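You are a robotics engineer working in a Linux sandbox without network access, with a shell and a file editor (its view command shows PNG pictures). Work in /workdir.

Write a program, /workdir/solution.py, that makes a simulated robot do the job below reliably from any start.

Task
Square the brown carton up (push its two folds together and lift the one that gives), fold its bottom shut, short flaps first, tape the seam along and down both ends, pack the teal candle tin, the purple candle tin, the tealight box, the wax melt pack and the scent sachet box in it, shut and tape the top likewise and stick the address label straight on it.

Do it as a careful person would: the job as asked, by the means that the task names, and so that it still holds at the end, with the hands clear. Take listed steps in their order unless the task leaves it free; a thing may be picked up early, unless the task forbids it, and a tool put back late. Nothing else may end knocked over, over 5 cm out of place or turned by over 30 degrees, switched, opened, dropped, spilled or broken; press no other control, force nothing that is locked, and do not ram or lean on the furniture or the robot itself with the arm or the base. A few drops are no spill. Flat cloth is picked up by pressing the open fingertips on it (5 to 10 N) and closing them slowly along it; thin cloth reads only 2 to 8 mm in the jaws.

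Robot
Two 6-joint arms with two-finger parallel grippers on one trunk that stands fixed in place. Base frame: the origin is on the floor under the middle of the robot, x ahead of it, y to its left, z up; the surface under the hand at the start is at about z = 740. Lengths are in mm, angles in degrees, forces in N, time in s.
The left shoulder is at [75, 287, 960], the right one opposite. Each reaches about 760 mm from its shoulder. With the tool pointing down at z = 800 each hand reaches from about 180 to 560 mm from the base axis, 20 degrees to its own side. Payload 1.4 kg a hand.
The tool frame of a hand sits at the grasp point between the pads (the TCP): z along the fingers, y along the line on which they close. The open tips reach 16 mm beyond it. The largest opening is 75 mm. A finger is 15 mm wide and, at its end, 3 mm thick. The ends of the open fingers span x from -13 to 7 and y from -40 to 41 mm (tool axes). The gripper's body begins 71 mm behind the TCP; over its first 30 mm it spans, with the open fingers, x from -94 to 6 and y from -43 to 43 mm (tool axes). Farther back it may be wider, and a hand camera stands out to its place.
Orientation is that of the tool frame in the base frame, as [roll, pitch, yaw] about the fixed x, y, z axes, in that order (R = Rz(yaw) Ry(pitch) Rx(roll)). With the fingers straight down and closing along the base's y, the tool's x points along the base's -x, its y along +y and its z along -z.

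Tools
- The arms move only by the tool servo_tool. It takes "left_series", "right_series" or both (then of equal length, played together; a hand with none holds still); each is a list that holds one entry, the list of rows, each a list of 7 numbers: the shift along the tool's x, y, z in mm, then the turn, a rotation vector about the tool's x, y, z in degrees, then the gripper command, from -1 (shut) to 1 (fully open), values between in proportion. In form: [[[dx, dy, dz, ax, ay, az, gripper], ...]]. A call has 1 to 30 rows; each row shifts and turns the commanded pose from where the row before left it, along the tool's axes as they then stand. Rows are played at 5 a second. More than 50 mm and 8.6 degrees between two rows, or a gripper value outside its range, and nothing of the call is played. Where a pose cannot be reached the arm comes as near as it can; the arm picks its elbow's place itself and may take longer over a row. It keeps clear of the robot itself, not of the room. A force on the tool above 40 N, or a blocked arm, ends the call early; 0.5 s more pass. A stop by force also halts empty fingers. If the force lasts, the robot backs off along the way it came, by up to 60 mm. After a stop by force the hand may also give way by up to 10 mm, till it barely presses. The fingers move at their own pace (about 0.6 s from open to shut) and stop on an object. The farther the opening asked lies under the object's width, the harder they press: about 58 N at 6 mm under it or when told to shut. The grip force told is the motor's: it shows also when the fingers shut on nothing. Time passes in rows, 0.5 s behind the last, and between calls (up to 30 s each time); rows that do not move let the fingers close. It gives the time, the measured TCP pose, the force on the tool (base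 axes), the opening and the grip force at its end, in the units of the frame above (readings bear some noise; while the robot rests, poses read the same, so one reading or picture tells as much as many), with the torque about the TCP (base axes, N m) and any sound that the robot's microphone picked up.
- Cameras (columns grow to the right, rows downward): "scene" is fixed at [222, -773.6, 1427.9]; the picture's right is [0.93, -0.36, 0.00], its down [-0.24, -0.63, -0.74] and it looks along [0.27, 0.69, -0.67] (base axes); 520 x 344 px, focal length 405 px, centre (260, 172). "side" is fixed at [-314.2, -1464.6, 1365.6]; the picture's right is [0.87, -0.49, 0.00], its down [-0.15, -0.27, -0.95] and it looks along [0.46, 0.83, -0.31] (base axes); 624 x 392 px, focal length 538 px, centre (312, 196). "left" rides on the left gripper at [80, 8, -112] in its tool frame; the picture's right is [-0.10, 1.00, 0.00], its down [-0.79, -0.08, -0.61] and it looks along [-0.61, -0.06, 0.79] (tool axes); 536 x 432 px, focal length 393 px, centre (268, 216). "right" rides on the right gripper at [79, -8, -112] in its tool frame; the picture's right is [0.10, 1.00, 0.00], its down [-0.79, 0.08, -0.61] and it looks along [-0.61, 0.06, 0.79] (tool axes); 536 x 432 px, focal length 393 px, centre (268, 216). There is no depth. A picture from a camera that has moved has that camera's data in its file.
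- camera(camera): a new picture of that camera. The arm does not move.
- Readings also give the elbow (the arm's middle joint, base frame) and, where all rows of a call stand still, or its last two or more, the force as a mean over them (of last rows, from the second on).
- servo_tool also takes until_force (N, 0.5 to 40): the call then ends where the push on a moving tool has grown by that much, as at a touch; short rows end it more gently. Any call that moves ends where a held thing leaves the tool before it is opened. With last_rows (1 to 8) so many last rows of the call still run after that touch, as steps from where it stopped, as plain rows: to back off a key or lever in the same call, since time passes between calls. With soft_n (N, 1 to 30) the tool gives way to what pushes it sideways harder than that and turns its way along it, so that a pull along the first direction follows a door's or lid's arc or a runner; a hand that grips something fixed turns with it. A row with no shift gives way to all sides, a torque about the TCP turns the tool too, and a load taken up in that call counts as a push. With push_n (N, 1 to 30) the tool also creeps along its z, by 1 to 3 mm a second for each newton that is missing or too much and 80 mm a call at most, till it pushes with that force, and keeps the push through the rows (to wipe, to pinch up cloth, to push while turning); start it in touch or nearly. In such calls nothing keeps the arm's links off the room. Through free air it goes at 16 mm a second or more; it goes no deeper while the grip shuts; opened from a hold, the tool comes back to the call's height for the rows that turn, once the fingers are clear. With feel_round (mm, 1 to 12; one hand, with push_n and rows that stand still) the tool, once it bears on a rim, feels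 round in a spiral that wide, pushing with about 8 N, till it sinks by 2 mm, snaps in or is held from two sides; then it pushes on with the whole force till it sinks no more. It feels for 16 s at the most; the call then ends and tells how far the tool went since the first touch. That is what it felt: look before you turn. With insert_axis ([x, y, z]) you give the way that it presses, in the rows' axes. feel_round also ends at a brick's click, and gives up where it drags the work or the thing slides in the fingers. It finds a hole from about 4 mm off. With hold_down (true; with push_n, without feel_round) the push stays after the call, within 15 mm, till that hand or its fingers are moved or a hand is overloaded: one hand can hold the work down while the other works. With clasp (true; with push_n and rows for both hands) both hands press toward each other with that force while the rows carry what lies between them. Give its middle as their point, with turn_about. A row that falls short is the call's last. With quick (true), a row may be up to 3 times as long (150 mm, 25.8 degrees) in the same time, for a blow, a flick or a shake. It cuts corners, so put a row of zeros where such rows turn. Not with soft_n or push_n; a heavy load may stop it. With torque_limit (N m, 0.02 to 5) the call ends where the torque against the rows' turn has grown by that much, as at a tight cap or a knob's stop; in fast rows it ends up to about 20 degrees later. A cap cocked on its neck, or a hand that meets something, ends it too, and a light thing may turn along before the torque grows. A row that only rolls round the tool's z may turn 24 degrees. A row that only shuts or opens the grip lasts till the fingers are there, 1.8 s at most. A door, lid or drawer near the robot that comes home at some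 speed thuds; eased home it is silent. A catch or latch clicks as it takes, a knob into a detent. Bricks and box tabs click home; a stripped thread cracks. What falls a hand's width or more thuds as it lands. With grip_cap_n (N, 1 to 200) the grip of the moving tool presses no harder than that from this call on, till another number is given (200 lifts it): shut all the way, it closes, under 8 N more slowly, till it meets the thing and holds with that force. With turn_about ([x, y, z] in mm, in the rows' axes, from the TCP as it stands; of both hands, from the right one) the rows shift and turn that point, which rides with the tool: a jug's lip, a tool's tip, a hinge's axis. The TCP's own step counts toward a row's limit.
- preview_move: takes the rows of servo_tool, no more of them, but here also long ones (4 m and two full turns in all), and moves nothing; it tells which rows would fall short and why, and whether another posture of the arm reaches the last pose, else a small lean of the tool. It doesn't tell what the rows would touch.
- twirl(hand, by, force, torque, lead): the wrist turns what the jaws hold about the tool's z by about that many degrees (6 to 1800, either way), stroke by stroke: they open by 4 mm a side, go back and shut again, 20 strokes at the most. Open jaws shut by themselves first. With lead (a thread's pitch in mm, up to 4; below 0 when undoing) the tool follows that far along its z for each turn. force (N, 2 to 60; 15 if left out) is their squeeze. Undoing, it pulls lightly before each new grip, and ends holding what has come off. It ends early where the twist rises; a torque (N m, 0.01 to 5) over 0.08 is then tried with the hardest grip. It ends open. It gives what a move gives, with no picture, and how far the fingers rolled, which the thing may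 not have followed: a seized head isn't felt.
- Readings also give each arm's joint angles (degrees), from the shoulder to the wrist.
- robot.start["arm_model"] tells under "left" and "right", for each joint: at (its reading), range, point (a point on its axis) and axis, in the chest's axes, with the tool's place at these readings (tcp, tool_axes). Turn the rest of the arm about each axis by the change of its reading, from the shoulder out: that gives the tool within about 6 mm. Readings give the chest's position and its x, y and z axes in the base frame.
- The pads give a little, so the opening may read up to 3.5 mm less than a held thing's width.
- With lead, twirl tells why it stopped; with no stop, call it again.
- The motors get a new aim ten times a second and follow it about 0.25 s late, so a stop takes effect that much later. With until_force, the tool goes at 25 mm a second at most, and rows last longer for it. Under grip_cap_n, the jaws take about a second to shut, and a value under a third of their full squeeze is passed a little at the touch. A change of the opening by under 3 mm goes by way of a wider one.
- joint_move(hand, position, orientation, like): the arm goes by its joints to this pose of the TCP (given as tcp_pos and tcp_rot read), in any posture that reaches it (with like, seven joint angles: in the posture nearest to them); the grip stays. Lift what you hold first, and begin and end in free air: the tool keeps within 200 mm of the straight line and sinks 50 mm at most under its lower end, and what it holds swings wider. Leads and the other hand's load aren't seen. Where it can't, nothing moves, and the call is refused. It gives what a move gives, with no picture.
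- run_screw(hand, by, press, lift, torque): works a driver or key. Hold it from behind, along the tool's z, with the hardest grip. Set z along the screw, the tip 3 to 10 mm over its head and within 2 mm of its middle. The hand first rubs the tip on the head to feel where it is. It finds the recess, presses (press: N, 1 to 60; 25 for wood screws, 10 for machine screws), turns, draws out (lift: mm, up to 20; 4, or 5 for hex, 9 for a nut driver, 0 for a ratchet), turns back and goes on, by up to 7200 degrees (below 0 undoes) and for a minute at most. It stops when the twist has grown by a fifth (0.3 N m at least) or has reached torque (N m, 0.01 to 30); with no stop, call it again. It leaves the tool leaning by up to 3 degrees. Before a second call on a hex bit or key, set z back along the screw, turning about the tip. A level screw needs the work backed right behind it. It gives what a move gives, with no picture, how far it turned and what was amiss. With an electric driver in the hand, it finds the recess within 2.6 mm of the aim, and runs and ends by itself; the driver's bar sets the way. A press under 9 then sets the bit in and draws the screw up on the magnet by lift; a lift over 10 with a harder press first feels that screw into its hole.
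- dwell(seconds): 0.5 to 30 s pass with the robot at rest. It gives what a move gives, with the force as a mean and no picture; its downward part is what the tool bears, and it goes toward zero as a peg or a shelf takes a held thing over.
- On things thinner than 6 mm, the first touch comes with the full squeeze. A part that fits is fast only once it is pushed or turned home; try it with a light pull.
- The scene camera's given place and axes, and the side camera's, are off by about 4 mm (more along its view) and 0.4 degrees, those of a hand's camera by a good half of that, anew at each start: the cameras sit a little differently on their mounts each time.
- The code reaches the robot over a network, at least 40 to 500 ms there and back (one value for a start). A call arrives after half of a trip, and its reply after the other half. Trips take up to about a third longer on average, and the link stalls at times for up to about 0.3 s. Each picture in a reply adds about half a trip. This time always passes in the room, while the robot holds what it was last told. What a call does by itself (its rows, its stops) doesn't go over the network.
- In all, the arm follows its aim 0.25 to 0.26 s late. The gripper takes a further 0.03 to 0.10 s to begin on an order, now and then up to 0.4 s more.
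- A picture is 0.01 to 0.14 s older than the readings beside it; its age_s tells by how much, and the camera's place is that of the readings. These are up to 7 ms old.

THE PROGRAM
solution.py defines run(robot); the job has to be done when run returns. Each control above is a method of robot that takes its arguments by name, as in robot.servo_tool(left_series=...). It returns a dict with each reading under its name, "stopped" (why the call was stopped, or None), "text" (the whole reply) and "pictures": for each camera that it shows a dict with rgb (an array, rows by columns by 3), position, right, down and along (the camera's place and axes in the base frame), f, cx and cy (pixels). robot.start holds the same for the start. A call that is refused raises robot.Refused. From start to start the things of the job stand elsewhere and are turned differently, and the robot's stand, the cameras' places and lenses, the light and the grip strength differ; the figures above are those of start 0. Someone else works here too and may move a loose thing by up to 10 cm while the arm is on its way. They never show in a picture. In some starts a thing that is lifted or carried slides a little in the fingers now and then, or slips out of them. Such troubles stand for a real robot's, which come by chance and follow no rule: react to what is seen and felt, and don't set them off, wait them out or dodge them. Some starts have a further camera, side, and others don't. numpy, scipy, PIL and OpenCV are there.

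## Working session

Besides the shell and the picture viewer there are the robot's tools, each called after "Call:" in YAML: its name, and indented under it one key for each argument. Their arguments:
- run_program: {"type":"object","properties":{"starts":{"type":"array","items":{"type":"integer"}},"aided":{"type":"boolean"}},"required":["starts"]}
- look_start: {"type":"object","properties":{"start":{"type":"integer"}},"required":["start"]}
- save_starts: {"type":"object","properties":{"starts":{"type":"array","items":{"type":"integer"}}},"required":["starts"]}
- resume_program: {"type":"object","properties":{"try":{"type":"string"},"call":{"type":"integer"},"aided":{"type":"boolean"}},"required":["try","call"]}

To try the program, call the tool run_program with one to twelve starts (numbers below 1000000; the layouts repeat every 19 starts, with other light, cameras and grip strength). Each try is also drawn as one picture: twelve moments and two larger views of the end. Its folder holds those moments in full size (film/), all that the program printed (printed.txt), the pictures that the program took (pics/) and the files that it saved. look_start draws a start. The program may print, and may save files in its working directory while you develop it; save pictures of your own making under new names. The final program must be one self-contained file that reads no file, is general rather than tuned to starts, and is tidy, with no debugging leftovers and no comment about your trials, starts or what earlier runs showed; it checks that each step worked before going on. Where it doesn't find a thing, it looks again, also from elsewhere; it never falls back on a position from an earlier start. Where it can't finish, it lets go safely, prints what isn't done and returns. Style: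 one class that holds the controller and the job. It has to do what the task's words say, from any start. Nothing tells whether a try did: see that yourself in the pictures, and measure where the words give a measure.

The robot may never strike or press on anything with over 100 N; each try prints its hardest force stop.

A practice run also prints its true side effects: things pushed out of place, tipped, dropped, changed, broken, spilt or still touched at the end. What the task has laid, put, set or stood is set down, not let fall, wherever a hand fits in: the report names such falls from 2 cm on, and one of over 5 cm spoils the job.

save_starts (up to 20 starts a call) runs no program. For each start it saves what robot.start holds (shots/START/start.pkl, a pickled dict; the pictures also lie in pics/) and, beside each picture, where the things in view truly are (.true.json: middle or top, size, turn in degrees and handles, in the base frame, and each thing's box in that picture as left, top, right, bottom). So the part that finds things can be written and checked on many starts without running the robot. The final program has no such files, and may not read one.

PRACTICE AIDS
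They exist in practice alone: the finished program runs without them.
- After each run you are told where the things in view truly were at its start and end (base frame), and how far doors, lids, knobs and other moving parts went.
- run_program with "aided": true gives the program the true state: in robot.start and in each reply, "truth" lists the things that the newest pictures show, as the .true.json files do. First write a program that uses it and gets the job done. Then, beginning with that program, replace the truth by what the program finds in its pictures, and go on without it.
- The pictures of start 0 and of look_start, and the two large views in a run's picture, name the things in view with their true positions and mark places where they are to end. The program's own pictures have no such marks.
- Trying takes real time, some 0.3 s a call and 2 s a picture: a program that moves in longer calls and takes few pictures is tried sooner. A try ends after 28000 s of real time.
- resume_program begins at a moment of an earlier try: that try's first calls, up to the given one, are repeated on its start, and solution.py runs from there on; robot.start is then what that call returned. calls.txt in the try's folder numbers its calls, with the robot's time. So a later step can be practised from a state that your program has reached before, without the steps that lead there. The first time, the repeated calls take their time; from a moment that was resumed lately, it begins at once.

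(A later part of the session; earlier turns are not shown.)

```bash
cd /workdir; ls; wc -l src/*.py; cat src/a_head.py
```

```text
__pycache__
aid.py
dev.py
kin.py
packer.py
pics
runs
shots
solution.py
src
start0
tools
view
  280 src/a_head.py
  248 src/a_sight.py
  249 src/b_motion.py
  205 src/c_survey.py
  104 src/d_goods.py
  162 src/e_square.py
   68 src/f_carton.py
 1316 total
"""Squares a flat carton, shuts and tapes its bottom, packs it, shuts and tapes its top and labels it.

Lengths are in mm, angles in degrees and forces in N, in the robot's base frame.
A pose is a pair (position, rotation matrix).
"""
from types import SimpleNamespace

import cv2
import numpy as np
from scipy import ndimage
from scipy.optimize import least_squares, minimize
from scipy.spatial.transform import Rotation

HANDS = ('left', 'right')
SIDE = {'left': 1, 'right': -1}
OTHER = {'left': 'right', 'right': 'left'}
TABLE = 740.0
UP = np.array([0.0, 0.0, 1.0])

# The arms
JOINT_LOW = np.array([-148, -88, 14, -88, 2, -118.0])
JOINT_HIGH = np.array([173, 118, 160, 88, 178, 118.0])
STIFFNESS = np.array([340, 370, 350, 17, 13, 10.0])      # N m / rad
LEVER = np.array([7, 7, 6, 4, 3, 2.0])                   # about how far a degree moves the hand
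ARM_GAP = 12.0                                           # the arms let each other come no nearer
BODY = [((35, 0, 835), (125, 435, 25)), ((-50, 0, 1300), (30, 30, 450)),     # boxes: centre and half size
        ((60, 300, 900), (45, 45, 50)), ((60, -300, 900), (45, 45, 50))]
ARM_SPREAD = [0.4, 0.8, 1.0, 2, 2, 3, 0.6, 0.6, 1.5, 2, 2, 2]     # how far joints and tool are apt to be off
SCENE_SPREAD = [0.4, 0.4, 0.4, 4, 4, 8]
FLANGE = np.array([[0, 0, 1.0], [0, 1, 0], [-1, 0, 0]])
DOWN = np.diag([-1.0, 1, -1])
TIP = 16.0                                               # fingertips beyond the TCP
OPEN = 75.0
CAMERA = np.array([80.0, 0, -112])                       # a hand's camera, in tool axes
SIGHT = np.array([-0.47, 0, 0.88])                       # and the line of sight that is freest of the fingers

# Balls that fill a hand, in tool axes: x, y, z, radius. A finger's y counts from its pad.
FINGER = np.array([[-3, 1, 11, 5], [-5, 2, 0, 6], [-6, 3, -14, 7], [-21, 2, -14, 6],
                   [-6, 6, -30, 9], [-27, 5, -30, 9], [-45, 4, -37, 6], [-7, 12, -53, 13],
                   [-33, 12, -53, 13], [-60, 11, -55, 11], [-85, 10, -60, 10.0]])
PALM = np.array([[x, y, -80, 12] for x in (-83, -57, -31, -6) for y in (-33, 0, 33)]
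                + [[-44, 0, z, 30] for z in (-110, -140, -170)]
                + [[x, 0, -123, 7] for x in (10, 35, 60)] + [[92, 0, -120, 19.0]])
BEHIND = 42                                              # the last balls of a hull, behind the fingers' ends

# How the left and the right hand may stand when their fingertips push: yaw, pitch and roll
STANCES = [(-110, -20, 90), (-25, 10, 60), (-60, -15, 50), (-90, 0, 110), (-25, 10, 60), (-50, 15, 60)]

# The carton: half its length and width between the creases, a wall's height and a flap's length
HALF_LONG, HALF_WIDE, WALL, FLAP, CARD = 106.8, 76.7, 101.0, 76.0, 3.0

# The tape gun, in its own axes (x from handle to nose, z off its side plate)
ROLLER = np.array([141.5, -50.5, 0.0])
ROLLER_RADIUS = 12.0
GUN_WEIGHT = 3.5
GUN_BALLS = np.array([[37, 10, 0, 58], [100, -22, 0, 36], [138, -45, 12, 19], [138, -45, -12, 19]]
                     + [[x, -17, 0, 19.0] for x in (-45, -75, -105, -137)])

# Hue, saturation and brightness, where the table is grey with a brightness of 1
COLOURS = {'teal': ((160, 190), (0.28, 1), (0.15, 9)), 'purple': ((260, 325), (0.17, 1), (0.12, 9)),
           'yellow': ((35, 56), (0.42, 1), (0.25, 9)), 'pink': ((-18, 15), (0.14, 0.5), (0.45, 9)),
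           'green': ((95, 152), (0.12, 0.6), (0.3, 9)), 'red': ((-10, 14), (0.52, 1), (0.2, 9)),
           'brown': ((21, 37), (0.26, 1), (0.2, 9)), 'tape': ((18, 35), (0.56, 1), (0.2, 9)),
           'white': ((0, 360), (0, 0.2), (1.2, 9)), 'black': ((0, 360), (0, 0.35), (0, 0.62))}


class Failed(Exception):
    """A step could not be done."""


class Slipped(Exception):
    """What a hand should hold is not in it."""


def turn(axis, angle):
    """Rotation matrices about the x (0), y (1) or z (2) axis."""
    angle = np.radians(np.asarray(angle, float))
    i, j = (axis + 1) % 3, (axis + 2) % 3
    matrix = np.zeros(angle.shape + (3, 3))
    matrix[..., axis, axis] = 1
    matrix[..., i, i] = matrix[..., j, j] = np.cos(angle)
    matrix[..., j, i] = np.sin(angle)
    matrix[..., i, j] = -np.sin(angle)
    return matrix


def rx(angle):
    return turn(0, angle)


def ry(angle):
    return turn(1, angle)


def rz(angle):
    return turn(2, angle)


def vec(*values):
    return np.array(values, float)


def sin(angle):
    return np.sin(np.radians(angle))


def cos(angle):
    return np.cos(np.radians(angle))


def wrap(angle, period=360.0):
    return (angle + period / 2) % period - period / 2


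def capped(vector, length):
    return vector * length / max(length, np.linalg.norm(vector))


def points(x, y, z):
    return np.stack(np.broadcast_arrays(x, y, z), -1).astype(float)


def within(place, x, y, z):
    """Points on or over the table, given in the axes of a place: x, y and yaw."""
    return points(place[0] + x * cos(place[2]) - y * sin(place[2]),
                  place[1] + x * sin(place[2]) + y * cos(place[2]), TABLE + z)


def area(xs, ys, z):
    """The x, y and z of points that fill a rectangle."""
    x, y = np.meshgrid(*[np.linspace(*ends, int(np.ptp(ends) / 30) + 2) for ends in (xs, ys)])
    return np.array([x.ravel(), y.ravel(), np.full(x.size, z)])


def heading(vector):
    return np.degrees(np.arctan2(vector[..., 1], vector[..., 0]))


def tool(yaw, pitch=0.0, roll=0.0):
    """The tool pointing down; pitch leans the fingers toward the heading yaw, roll to its left."""
    return rz(yaw) @ ry(-np.asarray(pitch, float)) @ rx(roll) @ DOWN


def at_tip(point, rot):
    """The pose that has its fingertips at this point."""
    return point - TIP * rot[..., 2], rot


def spelled(make, numbers):
    """For each hand, the list of poses that a maker of paths gives for these numbers."""
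    return {hand: list(zip(pos[0], np.broadcast_to(rot[0], pos[0].shape + (3,))))
            for hand, (pos, rot) in make(*numbers[:, None, None]).items()}


def blend(start, end, share):
    step = Rotation.from_matrix(start[1].T @ end[1]).as_rotvec()
    return start[0] + (end[0] - start[0]) * share, start[1] @ Rotation.from_rotvec(step * share).as_matrix()


def apart(first, second):
    """The distance and the angle between two poses."""
    return (np.linalg.norm(first[0] - second[0]),
            np.degrees(Rotation.from_matrix(first[1].T @ second[1]).magnitude()))


def forward(hand, joints):
    """The tool's pose, and the places of shoulder, elbow, the two wrist joints and the wrist's motor."""
    joints = np.asarray(joints, float)
    side = SIDE[hand]
    rot = rz(-side * joints[..., 0])
    shoulder = vec(60, 300 * side, 960) + rot @ vec(20, 0, 0)
    rot = rot @ ry(joints[..., 1])
    elbow = shoulder + rot @ vec(0, 0, 264)
    rot = rot @ ry(joints[..., 2] - 90)
    wrist = elbow + rot @ vec(245, 0, 60)
    rot = rot @ ry(joints[..., 3])
    knuckle = wrist + rot @ vec(74, 0, 0)
    motor = knuckle + rot @ vec(0, 0, 60)
    rot = rot @ rz(side * (joints[..., 4] - 90)) @ rx(-side * joints[..., 5])
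    return (knuckle + rot @ vec(166.3, 0, -44), rot @ FLANGE), (shoulder, elbow, wrist, knuckle, motor)


def inverse(hand, pose):
    """The joint angles of a pose or of many; nan where the arm is too short."""
    pos, rot = pose
    side = SIDE[hand]
    knuckle = pos - 166.3 * rot[..., 2] - 44 * rot[..., 0] - vec(60, 300 * side, 960)
    swing = heading(knuckle)
    rest = rz(-swing) @ rot @ FLANGE.T
    yaw = np.degrees(np.arcsin(np.clip(rest[..., 1, 0], -1, 1)))
    pitch = wrap(np.degrees(np.arctan2(-rest[..., 2, 0], rest[..., 0, 0])) - 90) + 90
    rest = np.swapaxes(ry(pitch) @ rz(yaw), -1, -2) @ rest
    roll = np.degrees(np.arctan2(rest[..., 2, 1], rest[..., 1, 1]))
    out = np.hypot(knuckle[..., 0], knuckle[..., 1]) - 20 - 74 * cos(pitch)
    rise = knuckle[..., 2] + 74 * sin(pitch)
    forearm = np.hypot(245, 60)
    with np.errstate(invalid='ignore'):
        bend = np.arccos((out ** 2 + rise ** 2 - 264 ** 2 - forearm ** 2) / (2 * 264 * forearm))
    lift = np.degrees(np.arctan2(out, rise) - np.arctan2(forearm * np.sin(bend), 264 + forearm * np.cos(bend)))
    elbow = np.degrees(bend + np.arctan2(60, 245))
    return np.stack([-side * swing, lift, elbow, pitch - lift - elbow + 90, 90 + side * yaw, -side * roll], -1)


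def slack(joints):
    """How far the nearest joint is from its end."""
    return np.nan_to_num(np.minimum(joints - JOINT_LOW, JOINT_HIGH - joints).min(-1), nan=-99.0)


def levers(hand, joints, point):
    """How far a point that rides with the tool moves with each joint, in m / rad."""
    (pos, rot), _ = forward(hand, joints + np.degrees(1e-4) * np.eye(7, 6))
    moved = pos + rot @ (rot[6].T @ (point - pos[6]))
    return (moved[:6] - point) / 0.1


def loaded(hand, pose, *loads):
    """The aim at which the soft arm rests at this pose while it exerts the (point, force) loads."""
    joints = inverse(hand, pose)
    if slack(joints) < -20:
        return pose
    torque = sum(levers(hand, joints, point) @ force for point, force in loads)
    return forward(hand, np.clip(joints + np.degrees(torque / STIFFNESS), JOINT_LOW + 1, JOINT_HIGH - 1))[0]


def tip_of(pose):
    return pose[0] + TIP * pose[1][..., 2]


def pushing(hand, pose, force):
    """The aim for pushing with the fingertips."""
    return loaded(hand, pose, (tip_of(pose), force))


def hull(hand, joints, width=0.0, held=None):
    """Centres and radii of the balls that fill an arm, its hand and what that holds."""
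    (pos, rot), (shoulder, elbow, wrist, knuckle, motor) = forward(hand, joints)
    finger = FINGER + vec(0, width / 2, 0, 0)
    fingers = np.stack([finger, finger * vec(1, -1, 1, 1)], 1).reshape(-1, 4)
    balls = np.vstack(([] if held is None else [held]) + [fingers, PALM])
    centres = pos[..., None, :] + balls[:, :3] @ np.swapaxes(rot, -1, -2)
    links = [motor, (knuckle + wrist) / 2] + [wrist + (elbow - wrist) * k / 5 for k in range(6)]
    links += [(elbow + shoulder) / 2]
    return (np.float32(np.concatenate([centres, np.stack(links, -2)], -2)),
            np.float32(np.concatenate([balls[:, 3], [34, 36] + [38] * 7])))


def block(centre, rot, half):
    """A box that the hands keep clear of; centre and rot may differ from moment to moment."""
    return np.float32(centre)[..., None, :], np.float32(rot), np.float32(half)


def clearance(centres, radii, blocks):
    """The least distance between balls and boxes."""
    least = np.full(centres.shape[:-2], 999.0)
    for centre, rot, half in blocks:
        x, y, z = np.moveaxis(np.abs((centres - centre) @ rot) - half, -1, 0)
        distance = np.sqrt(np.maximum(x, 0) ** 2 + np.maximum(y, 0) ** 2 + np.maximum(z, 0) ** 2)
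        distance += np.minimum(np.maximum(np.maximum(x, y), z), 0)
        least = np.minimum(least, (distance - radii).min(-1))
    return least


def spacing(first, second):
    """The least distance between two hulls."""
    (a, ra), (b, rb) = first, second
    square = (a ** 2).sum(-1)[..., None] + (b ** 2).sum(-1)[..., None, :] - 2 * a @ np.swapaxes(b, -1, -2)
    return (np.sqrt(np.maximum(square, 0)) - ra[:, None] - rb).min((-1, -2))


def standing_blocks(centre, yaw, top, short=0.0, long=0.0):
    """The walls of a standing carton and its upper flaps, which are folded in by these angles."""
    blocks = []
    for side, out, half, angle, drop in ((0, HALF_LONG, HALF_WIDE, short, 4), (90, HALF_WIDE, HALF_LONG, long, 0)):
        for outward in (rz(yaw + side), rz(yaw + side + 180)):
            foot = centre + out * outward[..., 0]
            height = top - TABLE - drop
            flap = outward @ ry(-np.asarray(angle))
            blocks += [block(foot + UP * height / 2, outward, (2, half, height / 2)),
                       block(foot + UP * height + flap[..., 2] * FLAP / 2, flap, (2, half, FLAP / 2))]
    return blocks
```

```bash
cd /workdir; cat src/b_motion.py
```

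```text
def gun_rotation(trail, lean):
    """The gun nose down, its nose leaning by this much toward the heading that it leaves the tape at."""
    return rz(trail) @ rx(90) @ rz(np.asarray(lean, float) - 90)


class Packer:
    """The controller and the job."""

    def __init__(self, robot):
        self.robot = robot
        self.state = robot.start
        self.error = {'left': np.zeros(12), 'right': np.zeros(12), 'scene': np.zeros(6)}
        self.command = {hand: self.reading(hand) for hand in HANDS}
        self.grip = {hand: OPEN if self.width(hand) > OPEN - 5 else 0.0 for hand in HANDS}
        self.held = dict.fromkeys(HANDS)
        self.empty = dict.fromkeys(HANDS, 5.0)
        self.grey = {}
        self.places = {}
        self.shapes = dict(SHAPES)
        self.random = np.random.default_rng(1)
        self.blocks = {'table': [block((500, 0, TABLE - 50), np.eye(3), (700, 1200, 50))],
                       'robot': [block(centre, np.eye(3), half) for centre, half in BODY]}

    # Readings

    def reading(self, hand):
        rot = Rotation.from_euler('xyz', self.state[hand + '_tcp_rot'], degrees=True).as_matrix()
        return vec(*self.state[hand + '_tcp_pos']), rot

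    def pose(self, hand):
        return true_pose(hand, self.reading(hand), self.error[hand])

    def aim(self, hand):
        return true_pose(hand, self.command[hand], self.error[hand])

    def tip(self, hand):
        return tip_of(self.pose(hand))

    def width(self, hand):
        return self.state[hand + '_grip_width']

    def joints(self, hand):
        return inverse(hand, self.pose(hand))

    def slack(self, hand, joints):
        """How far the nearest joint is from its end, or the hand's camera from its own upper arm."""
        (pos, rot), (shoulder, elbow, *_) = forward(hand, np.nan_to_num(joints))
        gaps = [np.linalg.norm(pos + rot @ CAMERA - shoulder - share * (elbow - shoulder), axis=-1)
                for share in (0, 0.25, 0.5)]
        return np.minimum(slack(joints - self.error[hand][:6]), (np.min(gaps, 0) - 70) / 3)

    def force(self, hand):
        return vec(*self.state.get(hand + '_mean force', self.state[hand + '_wrist_force']))

    def effort(self, hand):
        """The push of the fingertips, told from how far they stay behind their aim."""
        lever = levers(hand, self.joints(hand), self.tip(hand))
        give = 1000 * lever.T @ (lever / STIFFNESS[:, None])
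        return np.linalg.solve(give, tip_of(self.aim(hand)) - self.tip(hand))

    # Motion

    def play(self, paths, step=40.0, rest=0, **options):
        """Moves the hands together through their lists of aims. Returns why they stopped short, or None."""
        dense = {hand: [self.command[hand]] for hand in paths}
        for goals in zip(*paths.values()):
            goals = [read_pose(hand, goal, self.error[hand]) for hand, goal in zip(paths, goals)]
            gaps = np.array([apart(dense[hand][-1], goal) for hand, goal in zip(paths, goals)])
            count = max(1, int(np.ceil((gaps / (step, min(8.0, step / 3))).max())))
            for hand, goal in zip(paths, goals):
                start = dense[hand][-1]
                dense[hand] += [blend(start, goal, (k + 1) / count) for k in range(count)]
        rows = {}
        for hand, poses in dense.items():
            poses += poses[-1:] * rest
            rows[hand] = [[*(a[1].T @ (b[0] - a[0])).tolist(),
                           *Rotation.from_matrix(a[1].T @ b[1]).as_rotvec(degrees=True).tolist(),
                           float(2 * self.grip[hand] / OPEN - 1)] for a, b in zip(poses, poses[1:])]
        count = len(next(iter(rows.values())))
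        for first in range(0, count, 30):
            self.state = self.robot.servo_tool(
                **{hand + '_series': [rows[hand][first:first + 30]] for hand in rows}, **options)
            self.command.update({hand: dense[hand][min(first + 30, count)] for hand in paths})
            short = [hand for hand in paths if any(key.startswith(hand + ' hand out') for key in self.state)]
            for hand in HANDS if self.state['stopped'] else short:
                self.command[hand] = self.reading(hand)
            if any(self.held[hand] is not None and self.width(hand) < self.empty[hand] for hand in HANDS):
                raise Slipped
            if self.state['stopped'] or short:
                return self.state['stopped'] or 'out of reach'
        return None

    def move(self, hand, *poses, **options):
        return self.play({hand: poses}, **options)

    def shift(self, hand, offset, **options):
        pos, rot = self.aim(hand)
        return self.move(hand, (pos + offset, rot), **options)

    def follow(self, paths, limit, tries=3):
        """Leads fingertips along poses against what resists them, with up to this force. Returns their lag."""
        sag = {hand: self.effort(hand) for hand in paths}
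        for goals in zip(*paths.values()):
            for _ in range(tries):
                self.play({hand: [pushing(hand, goal, sag[hand] + capped(self.effort(hand) - sag[hand], limit))]
                           for hand, goal in zip(paths, goals)}, step=10)
                lag = max(np.linalg.norm(tip_of(goal) - self.tip(hand)) for hand, goal in zip(paths, goals))
                if lag < 5:
                    break
        return lag

    def wait(self, seconds):
        self.state = self.robot.dwell(seconds=seconds)

    def set_grip(self, hand, width, **options):
        self.grip[hand] = width
        self.move(hand, self.aim(hand), **options)

    def obstacles(self, *ignored):
        return [item for name, items in self.blocks.items() if name not in ignored for item in items]

    def hull(self, hand, joints=None, width=None):
        return hull(hand, self.joints(hand) if joints is None else joints,
                    self.grip[hand] if width is None else width, self.held[hand])

    def room(self, hand, joints, width=None):
        """For each posture, how far the arm stays from things, from the other arm and from its joints' ends."""
        joints = np.nan_to_num(joints, nan=-999.0)
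        balls = self.hull(hand, joints, width)
        return np.minimum.reduce([clearance(*balls, self.obstacles()), 4 * self.slack(hand, joints),
                                  spacing(balls, self.hull(OTHER[hand])) - ARM_GAP])

    def route(self, hand, start, goal):
        """Joint postures that lead from start to goal clear of everything."""
        def line(first, second):
            count = int(np.abs((second - first) * LEVER).sum() / 15) + 2
            return first + (second - first) * np.linspace(0, 1, count)[:, None]

        def free(first, second):
            path = line(first, second)
            needed = np.minimum.reduce([np.full(len(path), wanted)] + [
                have - 2 + 0.15 * np.abs((path - end) * LEVER).sum(-1) for end, have in ends])
            return (self.room(hand, path) >= needed).all()

        ends = [(end, self.room(hand, end)) for end in (start, goal)]
        for wanted in (30.0, 15.0, 6.0):
            if free(start, goal):
                return line(start, goal)
            trees = [[[start]], [[goal]]]
            for attempt in range(250):
                grown, other = trees[attempt % 2], trees[1 - attempt % 2]
                branch = grown[self.random.integers(len(grown))]
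                pos, rot = forward(hand, branch[-1])[0]
                node = inverse(hand, (pos + self.random.normal((0, 0, 50), 50), rot))
                if slack(node) < 3 or attempt % 3 == 2:
                    node = branch[-1] + self.random.normal(0, (15, 12, 12, 25, 25, 30))
                if not free(branch[-1], node):
                    continue
                grown.append(branch + [node])
                for twig in sorted(other, key=lambda twig: np.abs((twig[-1] - node) * LEVER).sum())[:2]:
                    if free(node, twig[-1]):
                        nodes = (branch + [node] + twig[::-1])[::1 if attempt % 2 == 0 else -1]
                        path = []
                        while len(nodes) > 1:
                            far = next(k for k in range(len(nodes) - 1, 0, -1)
                                       if k == 1 or free(nodes[0], nodes[k]))
                            path.append(line(nodes[0], nodes[far]))
                            nodes = nodes[far:]
                        return np.vstack(path)
        raise Failed(f'the {hand} hand finds no free way')

    def travel(self, hand, goal, step=40.0):
        """Takes a hand through free air to a pose."""
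        target = inverse(hand, goal)
        if self.slack(hand, target) < 0:
            raise Failed(f'the {hand} hand cannot reach where it has to go')
        for _ in range(3):
            start = inverse(hand, self.aim(hand))
            path = self.route(hand, start if slack(start) > 0 else self.joints(hand), target)
            poses = [self.aim(hand)]
            dense = list(zip(*forward(hand, path)[0]))
            for pose, following in zip(dense, dense[1:]):
                distance, angle = apart(poses[-1], following)
                if distance > step or angle > min(8.0, step / 3):
                    poses.append(pose)
            if not self.move(hand, *poses[1:], goal, step=step):
                return
        raise Failed(f'the {hand} hand was stopped on its way')

    def rate(self, paths, solid, touched, width):
        """Marks for alternative paths, given for each hand as poses [alternative, moment].

        A mark of 1 means room enough; below 0 something is in the way. There are marks for the joints' ends,
        for the blocks and for the other arm. The fingers' ends may meet the touched blocks.
        """
        joints = {hand: inverse(hand, path) for hand, path in paths.items()}
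        marks = [self.slack(hand, angles).min(-1) / 12 for hand, angles in joints.items()]
        able = np.min(marks, 0) > -1.5
        hulls = [self.hull(hand, angles[able], width) for hand, angles in joints.items()]
        rooms = [np.minimum(clearance(centres, radii, solid) / 15,
                            clearance(centres[..., -BEHIND:, :], radii[-BEHIND:], touched) / 10)
                 for centres, radii in hulls]
        hulls += [self.hull(hand) for hand in HANDS if hand not in paths]
        for room in rooms + [(spacing(*hulls) - ARM_GAP) / 15]:
            marks.append(np.full(len(able), -5.0))
            marks[-1][able] = room.min(-1)
        return np.minimum(marks, 1)

    def plan(self, make, ranges, solid, touched=(), width=None):
        """Searches for the numbers with which make gives the paths that have the most room.

        Each range is (lowest, liked, highest). Returns the numbers and their lowest mark.
        """
        low, liked, high = np.array(ranges, float).T
        numbers = np.vstack([liked, self.random.triangular(low, liked, high, (400, len(low)))])
        elite, scores = np.zeros((0, len(low))), np.zeros((0, 2))
        for attempt in range(14):
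            marks = self.rate(make(*numbers.T[..., None]), solid, touched, width)
            cost = (((numbers - liked) / (high - low)) ** 2).sum(-1)
            scores = np.vstack([scores, np.stack([marks.min(0) + 0.3 * marks.sum(0) - cost, marks.min(0)], -1)])
            order = np.argsort(-scores[:, 0])[:24]
            elite, scores = np.vstack([elite, numbers])[order], scores[order]
            if attempt >= 3 and scores[0, 1] > 0.9:
                break
            first, second, third = elite[self.random.integers(len(elite), size=(3, 90))]
            numbers = first + 0.5 * (second - third) + self.random.normal(0, 0.02, first.shape) * (high - low)
            numbers = np.clip(numbers, low, high)
        return elite[0], scores[0, 1]

    def gather(self, poses, width=0.0):
        """Takes one hand or both through free air to their poses."""
        for hand in poses:
            self.grip[hand] = width
        for hand in set(HANDS) - set(poses):
            if self.room(OTHER[hand], inverse(OTHER[hand], poses[OTHER[hand]])) < 10:
                self.park(hand)
        for hand in sorted(poses, key=lambda hand: -self.room(hand, inverse(hand, poses[hand]))):
            self.travel(hand, poses[hand])

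    def settle(self, hand, goal, **options):
        """Moves a hand to a pose and makes up for what it stays short of it. Returns why it stopped, or None."""
        stopped = self.move(hand, goal, **options)
        for _ in range(2):
            error = goal[0] - self.pose(hand)[0]
            if not stopped and np.linalg.norm(error) > 1.5:
                stopped = self.shift(hand, capped(error, 12), **options)
        return stopped
```

```bash
cd /workdir; cat src/c_survey.py src/d_goods.py
```

```text
    # Sight

    def look(self, camera):
        """A new view of a camera: its picture in hue, saturation and brightness, and what the robot hides in it."""
        picture = self.robot.camera(camera=camera)['pictures'][camera]
        view = SimpleNamespace(
            name=camera, focus=picture['f'], centre=vec(picture['cx'], picture['cy']) - 0.5, patches={},
            stated=(vec(*picture['position']), np.array([picture[key] for key in ('right', 'down', 'along')]).T),
            tool=self.reading(camera) if camera in HANDS else None)
        view.camera = true_camera(view, self.error[camera])
        rgb = cv2.GaussianBlur(np.float32(picture['rgb']), (0, 0), 0.7)
        height, width = rgb.shape[:2]
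        spots = cast(view, np.stack(np.meshgrid(np.arange(0, width, 4), np.arange(0, height, 4)), -1), TABLE)
        coarse = rgb[::4, ::4]
        table = ((np.abs(spots - (480, -130, TABLE)) < (220, 520, 1)).all(-1) & (np.abs(coarse.max(-1) - 160) < 75)
                 & (coarse.min(-1) > 0.75 * coarse.max(-1)))
        greys = self.grey.setdefault(camera, [])
        if table.mean() > 0.1 or not greys:
            greys.append(np.median(coarse[table], 0) if table.any() else vec(150, 150, 150))
        view.hsv = cv2.cvtColor(np.float32(rgb / np.median(greys, 0)), cv2.COLOR_RGB2HSV)
        hidden, near = np.zeros((2, height, width), np.uint8)
        for hand in HANDS:
            centres, radii = hull(hand, self.joints(hand), self.width(hand))
            depths = ((centres - view.camera[0]) @ view.camera[1])[:, 2]
            for pixel, depth, radius in zip(np.round(project(view, centres)).astype(int), depths, radii):
                if depth > radius + 15:
                    cv2.circle(near, pixel.tolist(), int(view.focus * (radius + 18) / depth), 1, -1)
                    if radius > 25 and hand != camera:
                        cv2.circle(hidden, pixel.tolist(), int(view.focus * (radius + 8) / depth), 1, -1)
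        hidden |= cv2.morphologyEx(near & coloured(view, 'black'), cv2.MORPH_OPEN, np.ones((5, 5)))
        view.clear = ndimage.distance_transform_cdt(np.pad(hidden == 0, 1))[1:-1, 1:-1]
        return view

    def calibrate(self, views):
        """Finds the things, and the errors of arms and cameras that make all views agree on their places."""
        sights = []
        for name, (colour, parts) in self.shapes.items():
            found = consensus(views, colour, parts, self.behind)
            if found:
                self.places[name] = found[0][1]
                sights += [(view, name, rim(view, colour, placed(parts, place), 5)) for view, place in found]
        self.adjust(views, sights)
        sights = []
        for name, place in self.places.items():
            colour, parts = self.shapes[name]
            for view in views:
                agreed, share = match([view], colour, placed(parts, place))
                if agreed > 0.5 and share > 0.2:
                    sights.append((view, name, rim(view, colour, placed(parts, place), 3)))
        self.adjust(views, sights)

    def adjust(self, views, sights):
        """Refines errors and places so that each (view, thing, rim) fits."""
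        values = {**self.error, **self.places}
        ends = np.cumsum([len(value) for value in values.values()])
        spans = {name: slice(end - len(values[name]), end) for name, end in zip(values, ends)}
        known = {}

        def residuals(numbers):
            keys = [(k, *numbers[spans[view.name]], *numbers[spans[name]]) for k, (view, name, _) in enumerate(sights)]
            for key, (view, name, pixels) in zip(keys, sights):
                if key not in known:
                    view.camera = true_camera(view, numbers[spans[view.name]])
                    known[key] = misfit(view, pixels[::len(pixels) // 40 + 1],
                                        placed(self.shapes[name][1], numbers[spans[name]]))
            return np.concatenate([known[key] for key in keys])

        places = np.concatenate(list(self.places.values()))
        spread = np.concatenate([ARM_SPREAD, ARM_SPREAD, SCENE_SPREAD]) / 10
        numbers = refine(residuals, np.concatenate(list(values.values())), np.concatenate([0 * spread, places]),
                         np.concatenate([spread, np.full(len(places), 20)]), 7)
        for name, span in spans.items():
            (self.error if name in self.error else self.places)[name] = numbers[span]
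        for view in views:
            view.camera = true_camera(view, self.error[view.name])

    def peek(self, hand, target, distance=380, stance=(0, 15, 0)):
        """Takes a hand to where its camera sees a point, and looks. The stance's yaw counts from the arm's heading."""
        toward = heading(target - vec(60, 300 * SIDE[hand], 0))

        def make(yaw, pitch, roll, away):
            rot = tool(toward + yaw, pitch, roll)
            return {hand: (target - rot @ CAMERA - away[..., None] * (rot @ SIGHT), rot)}

        ranges = [(value - span, value, value + span) for value, span in zip((*stance, distance), (50, 35, 35, 130))]
        numbers, mark = self.plan(make, ranges, self.obstacles())
        if mark > 0.4:
            self.travel(hand, spelled(make, numbers)[hand][0])
        return self.look(hand)

    def park(self, hand):
        self.travel(hand, (vec(90, 570 * SIDE[hand], 980), tool(80 * SIDE[hand])))

    def note(self, name, place):
        """Takes note of where a thing lies."""
        self.places[name] = place = np.array(place, float)
        rot = rz(place[2])
        self.blocks[name] = [block(rot @ (part.min(0) + part.max(0)) / 2 + vec(*place[:2], TABLE), rot,
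                                   np.ptp(part, axis=0) / 2) for part in BULK.get(name, self.shapes[name][1])]

    def find_poster(self, views):
        """Finds the poster by the bright edge of its foot."""
        x, y, yaw = np.meshgrid(np.arange(540, 880, 7), np.arange(-450, -60, 20), np.arange(-15, 16, 3))
        rots = rz(yaw.reshape(-1, 1))
        feet = np.stack([x.ravel(), y.ravel(), np.full(x.size, TABLE)], -1)
        lines = feet[:, None] + np.linspace(-210, 210, 22)[:, None] * rots[..., 1]
        best = brightening(views, lines, 9 * rots[..., 0]).argmax()
        foot, board = feet[best], rots[best, 0] @ ry(18)
        self.behind = foot[0] + 50
        self.blocks['poster'] = [block(foot + board @ vec(75, 0, 130), board, (80, 230, 190))]
        self.blocks['decor'] = [block(foot + vec(200, 0, 0), np.eye(3), (80, 1200, 130)),
                                block(foot + vec(260, 0, 0), np.eye(3), (50, 1200, 600))]

    def find_edges(self, views):
        """Finds the table's front and left edges."""
        spots = np.array([self.places[name][:2] for name in GOODS])
        xs, ys = np.arange(120, spots[:, 0].min() - 20, 4), np.arange(spots[:, 1].max() + 25, 700, 4)
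        lines = np.stack(np.meshgrid(xs, np.linspace(-650, 300, 60), TABLE, indexing='ij'), -1)[:, :, 0]
        steps = brightening(views, lines, vec(5, 0, 0))
        self.front = xs[steps > 0.6 * steps.max()].max() if steps.max() > 0 else xs[-1]
        lines = np.stack(np.meshgrid(self.front + np.linspace(20, 500, 40), ys, TABLE), -1)[:, :, 0]
        steps = np.abs(brightening(views, lines, vec(0, -5, 0)))
        self.left_edge = ys[steps >= 0.6 * steps.max()].min()

    def survey(self):
        """Finds all things and calibrates arms and cameras on them."""
        self.blocks['unknown'] = [block((500, 0, TABLE), np.eye(3), (400, 900, 85)),
                                  block((800, -200, TABLE), np.eye(3), (220, 600, 340))]
        for hand in HANDS:
            self.park(hand)
        views = [self.look('scene')]
        self.find_poster(views)
        seen = {name: consensus(views, *shape, self.behind) for name, shape in self.shapes.items()}
        seen = {name: vec(*found[0][1][:2], TABLE) for name, found in seen.items() if found}
        goods = np.median([seen[name] for name in GOODS if name in seen] + [vec(self.behind - 300, 120, TABLE)], 0)
        middle = seen.get(CARTON, vec(self.behind - 320, -260, TABLE))
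        right = seen.get(GUN, vec(self.behind - 250, -570, TABLE))
        between = (goods + middle) / 2
        for hand, looks in (('left', ((goods, (0, 10, 0)), (goods, (75, 0, 0)), (goods, (-70, 5, 0)),
                                      (goods, (20, 20, 35)), (between, (-10, 15, -30)), (between, (30, 30, 0)))),
                            ('right', ((right, (0, 15, 0)), (middle, (-70, 0, 0)), (middle, (10, 10, 30)),
                                       (between, (70, 5, 0)), (goods, (0, 35, 0)), (between, (-20, 15, -30))))):
            views += [self.peek(hand, target, stance=stance) for target, stance in looks]
            self.park(hand)
        self.calibrate(views)
        self.find_poster(views)
        for name in self.shapes:
            if name not in self.places:
                self.seek(name)
        self.find_edges(views)
        del self.blocks['unknown']
        self.places[CARTON][2] = wrap(self.places[CARTON][2] + 90, 180) - 90
        self.places[LABEL][2] = wrap(self.places[LABEL][2], 180)
        for name, place in self.places.items():
            self.note(name, place)

    def spot(self, name, views):
        """Takes note of a thing if the views show it, be it near its last place or elsewhere."""
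        colour, parts = self.shapes[name]
        last = self.places.get(name)
        for guess in ([] if last is None else [last]) + [None]:
            if guess is None:
                found = consensus(views, colour, parts, self.behind)
                if not found:
                    return False
                guess = found[0][1]
            place = fit(views, colour, lambda place: placed(parts, place), guess, (18, 8, 4))
            agreed, share = match(views, colour, placed(parts, place))
            if agreed > 0.62 and share > 0.25:
                if name != GUN and last is not None:
                    place[2] = last[2] + wrap(place[2] - last[2], 180)
                self.note(name, place)
                return True
        return False

    def approach(self, name, make, ranges, solid, touched, width, cameras=('scene',)):
        """Plans paths at a thing, takes the hands to their beginnings and looks whether it is still there.

        solid and touched are functions that give the blocks. Returns the numbers for make.
        """
        for _ in range(5):
            before = self.places[name]
            numbers, mark = self.plan(make, ranges, solid(), touched(), width)
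            if mark < -0.6:
                raise Failed(f'there is no room for the hands at the {name}')
            self.gather({hand: path[0] for hand, path in spelled(make, numbers).items()}, width)
            if not self.spot(name, [self.look(camera) for camera in cameras]):
                self.seek(name)
            elif np.abs(self.places[name] - before).max() < 15:
                return numbers
        raise Failed(f'the {name} does not stay in its place')

    def seek(self, name):
        """Looks for a thing from one lookout after the other, the nearest to its last place first."""
        last = self.places.get(name, vec(450, -570 if name == GUN else 100))[:2]
        for hand, target in sorted(LOOKOUTS, key=lambda lookout: np.linalg.norm(lookout[1] - last)):
            if self.held[hand] is None:
                view = self.peek(hand, vec(*target, TABLE), 450)
                for free in HANDS:
                    if self.held[free] is None:
                        self.park(free)
                if self.spot(name, [view, self.look('scene')]):
                    return
        raise Failed(f'the {name} is not to be found')

    # The goods

    def free_spot(self, hand, name, near):
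        """The point nearest to another at which a hand can put a thing down outside the carton's zone, or None."""
        radius = np.linalg.norm(self.shapes[name][1][0][:, :2], axis=1).max()
        spots = points(*np.meshgrid(np.arange(self.front + radius + 15, self.behind, 15),
                                    np.arange(-600, self.left_edge - radius - 15, 15)), TABLE + 15).reshape(-1, 3)
        reach = np.linalg.norm(spots[:, :2] - (60, 300 * SIDE[hand]), axis=1)
        spots = spots[(reach > 230) & (reach < 500)]
        room = np.minimum(clearance(spots[:, None], radius, self.obstacles(name, 'table')),
                          np.linalg.norm(spots[:, None, :2] - self.zone, axis=-1).min(1) - radius + 15)
        cost = np.linalg.norm(spots[:, :2] - near, axis=1) + 12 * np.maximum(40 - room, 0)
        return spots[cost.argmin()] - 15 * UP if room[cost.argmin()] > 22 else None

    def carrying(self, hand, name, goal, yaw=None):
        """The maker of the paths, and its ranges, for taking a thing to a point and, if given, a yaw."""
        length, width, height = np.ptp(self.shapes[name][1][0], axis=0)
        lifts = vec(70, 0, 90 if yaw is not None else 0, 0)

        def make(first, second, pitch, offset):
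            place = self.places[name]
            if length > width + 1:
                first = place[2] + 180 * np.round((first - place[2]) / 180)
            if yaw is not None:
                second = yaw + 180 * np.round((second - yaw) / 180)
            at_goal = np.arange(4) > 1
            headings = np.where(at_goal, second, first)
            middles = np.where(at_goal[:, None], goal, vec(*place[:2], TABLE))
            tips = middles + np.outer(max(height - 26, 7) + lifts, UP) + offset[..., None] * rz(headings)[..., 0]
            return {hand: at_tip(tips, tool(headings, pitch))}

        towards = [heading(spot[:2] - (60, 300 * SIDE[hand])) for spot in (self.places[name], goal)]
        play = max((length - width) / 2, 0.1)
        return make, [(toward - 150, toward, toward + 150) for toward in towards] + [(-45, 5, 60), (-play, 0, play)]

    def carry(self, hand, name, goal, yaw=None):
        """Takes one of the goods to a point. Returns whether it got there."""
        size = np.ptp(self.shapes[name][1][0], axis=0)
        make, ranges = self.carrying(hand, name, goal, yaw)
        numbers = self.approach(name, make, ranges, lambda: self.obstacles('table', name),
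                                lambda: self.blocks['table'], min(size[1] + 24, OPEN), [hand])
        above, grasp, _, put = spelled(make, numbers)[hand]
        self.settle(hand, above)
        if self.shift(hand, grasp[0] - above[0], step=20, until_force=15):
            self.shift(hand, 60 * UP)
            return False
        self.set_grip(hand, 0, rest=4, grip_cap_n=30)
        taken = self.pose(hand)
        corners = placed(self.shapes[name][1], self.places[name])[0]
        corners = (corners[::1 if len(corners) == 8 else 3] - taken[0]) @ taken[1]
        self.held[hand] = np.column_stack([corners, np.full(len(corners), 3)])
        del self.blocks[name]
        try:
            if abs(self.width(hand) - size[1]) > 7:
                raise Slipped
            self.shift(hand, 70 * UP, step=25)
            self.settle_over(hand, put, 60)
            self.shift(hand, (taken[0][2] - grasp[0][2] + put[0][2] - self.pose(hand)[0][2] - 2) * UP,
                       step=20, until_force=10)
            turned = heading(self.pose(hand)[1][:, 1]) - heading(taken[1][:, 1])
            self.places[name] = vec(*goal[:2], self.places[name][2] + turned)
            arrived = True
        except Slipped:
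            self.places[name] = vec(*self.tip(hand)[:2], self.places[name][2])
            arrived = False
        self.held[hand] = None
        self.set_grip(hand, min(size[1] + 12, OPEN))
        self.shift(hand, 70 * UP, step=25)
        self.note(name, self.places[name])
        if not self.spot(name, [self.look(hand)]):
            self.seek(name)
        return arrived

    def settle_over(self, hand, pose, height):
        """Takes a hand through free air to exactly this high over a pose."""
        self.travel(hand, (pose[0] + height * UP, pose[1]), step=30)
        self.settle(hand, (pose[0] + height * UP, pose[1]))

    def set_aside(self, name, near):
        """Takes one of the goods to a free spot near a point, with the hand that has more room for it."""
        choices = []
        for hand in HANDS:
            goal = self.free_spot(hand, name, near)
            if goal is not None:
                mark = self.plan(*self.carrying(hand, name, goal), self.obstacles('table', name),
                                 self.blocks['table'], OPEN)[1]
                choices.append((min(mark, 0.5) - np.linalg.norm(goal[:2] - near) / 1000, hand, goal))
        if not choices:
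            raise Failed(f'there is no free spot for the {name}')
        _, hand, goal = max(choices, key=lambda choice: choice[0])
        self.carry(hand, name, goal)
        self.park(hand)

    def clear_zone(self):
        """Takes the goods out of the zone in which the carton is made up."""
        for _ in range(10):
            gaps = {name: np.linalg.norm(self.zone - self.places[name][:2], axis=1).min()
                    - np.linalg.norm(self.shapes[name][1][0][:, :2], axis=1).max() for name in GOODS}
            name = min(gaps, key=gaps.get)
            if gaps[name] > 5:
                return
            self.set_aside(name, self.places[name][:2])
        raise Failed('the table could not be cleared for the carton')
```

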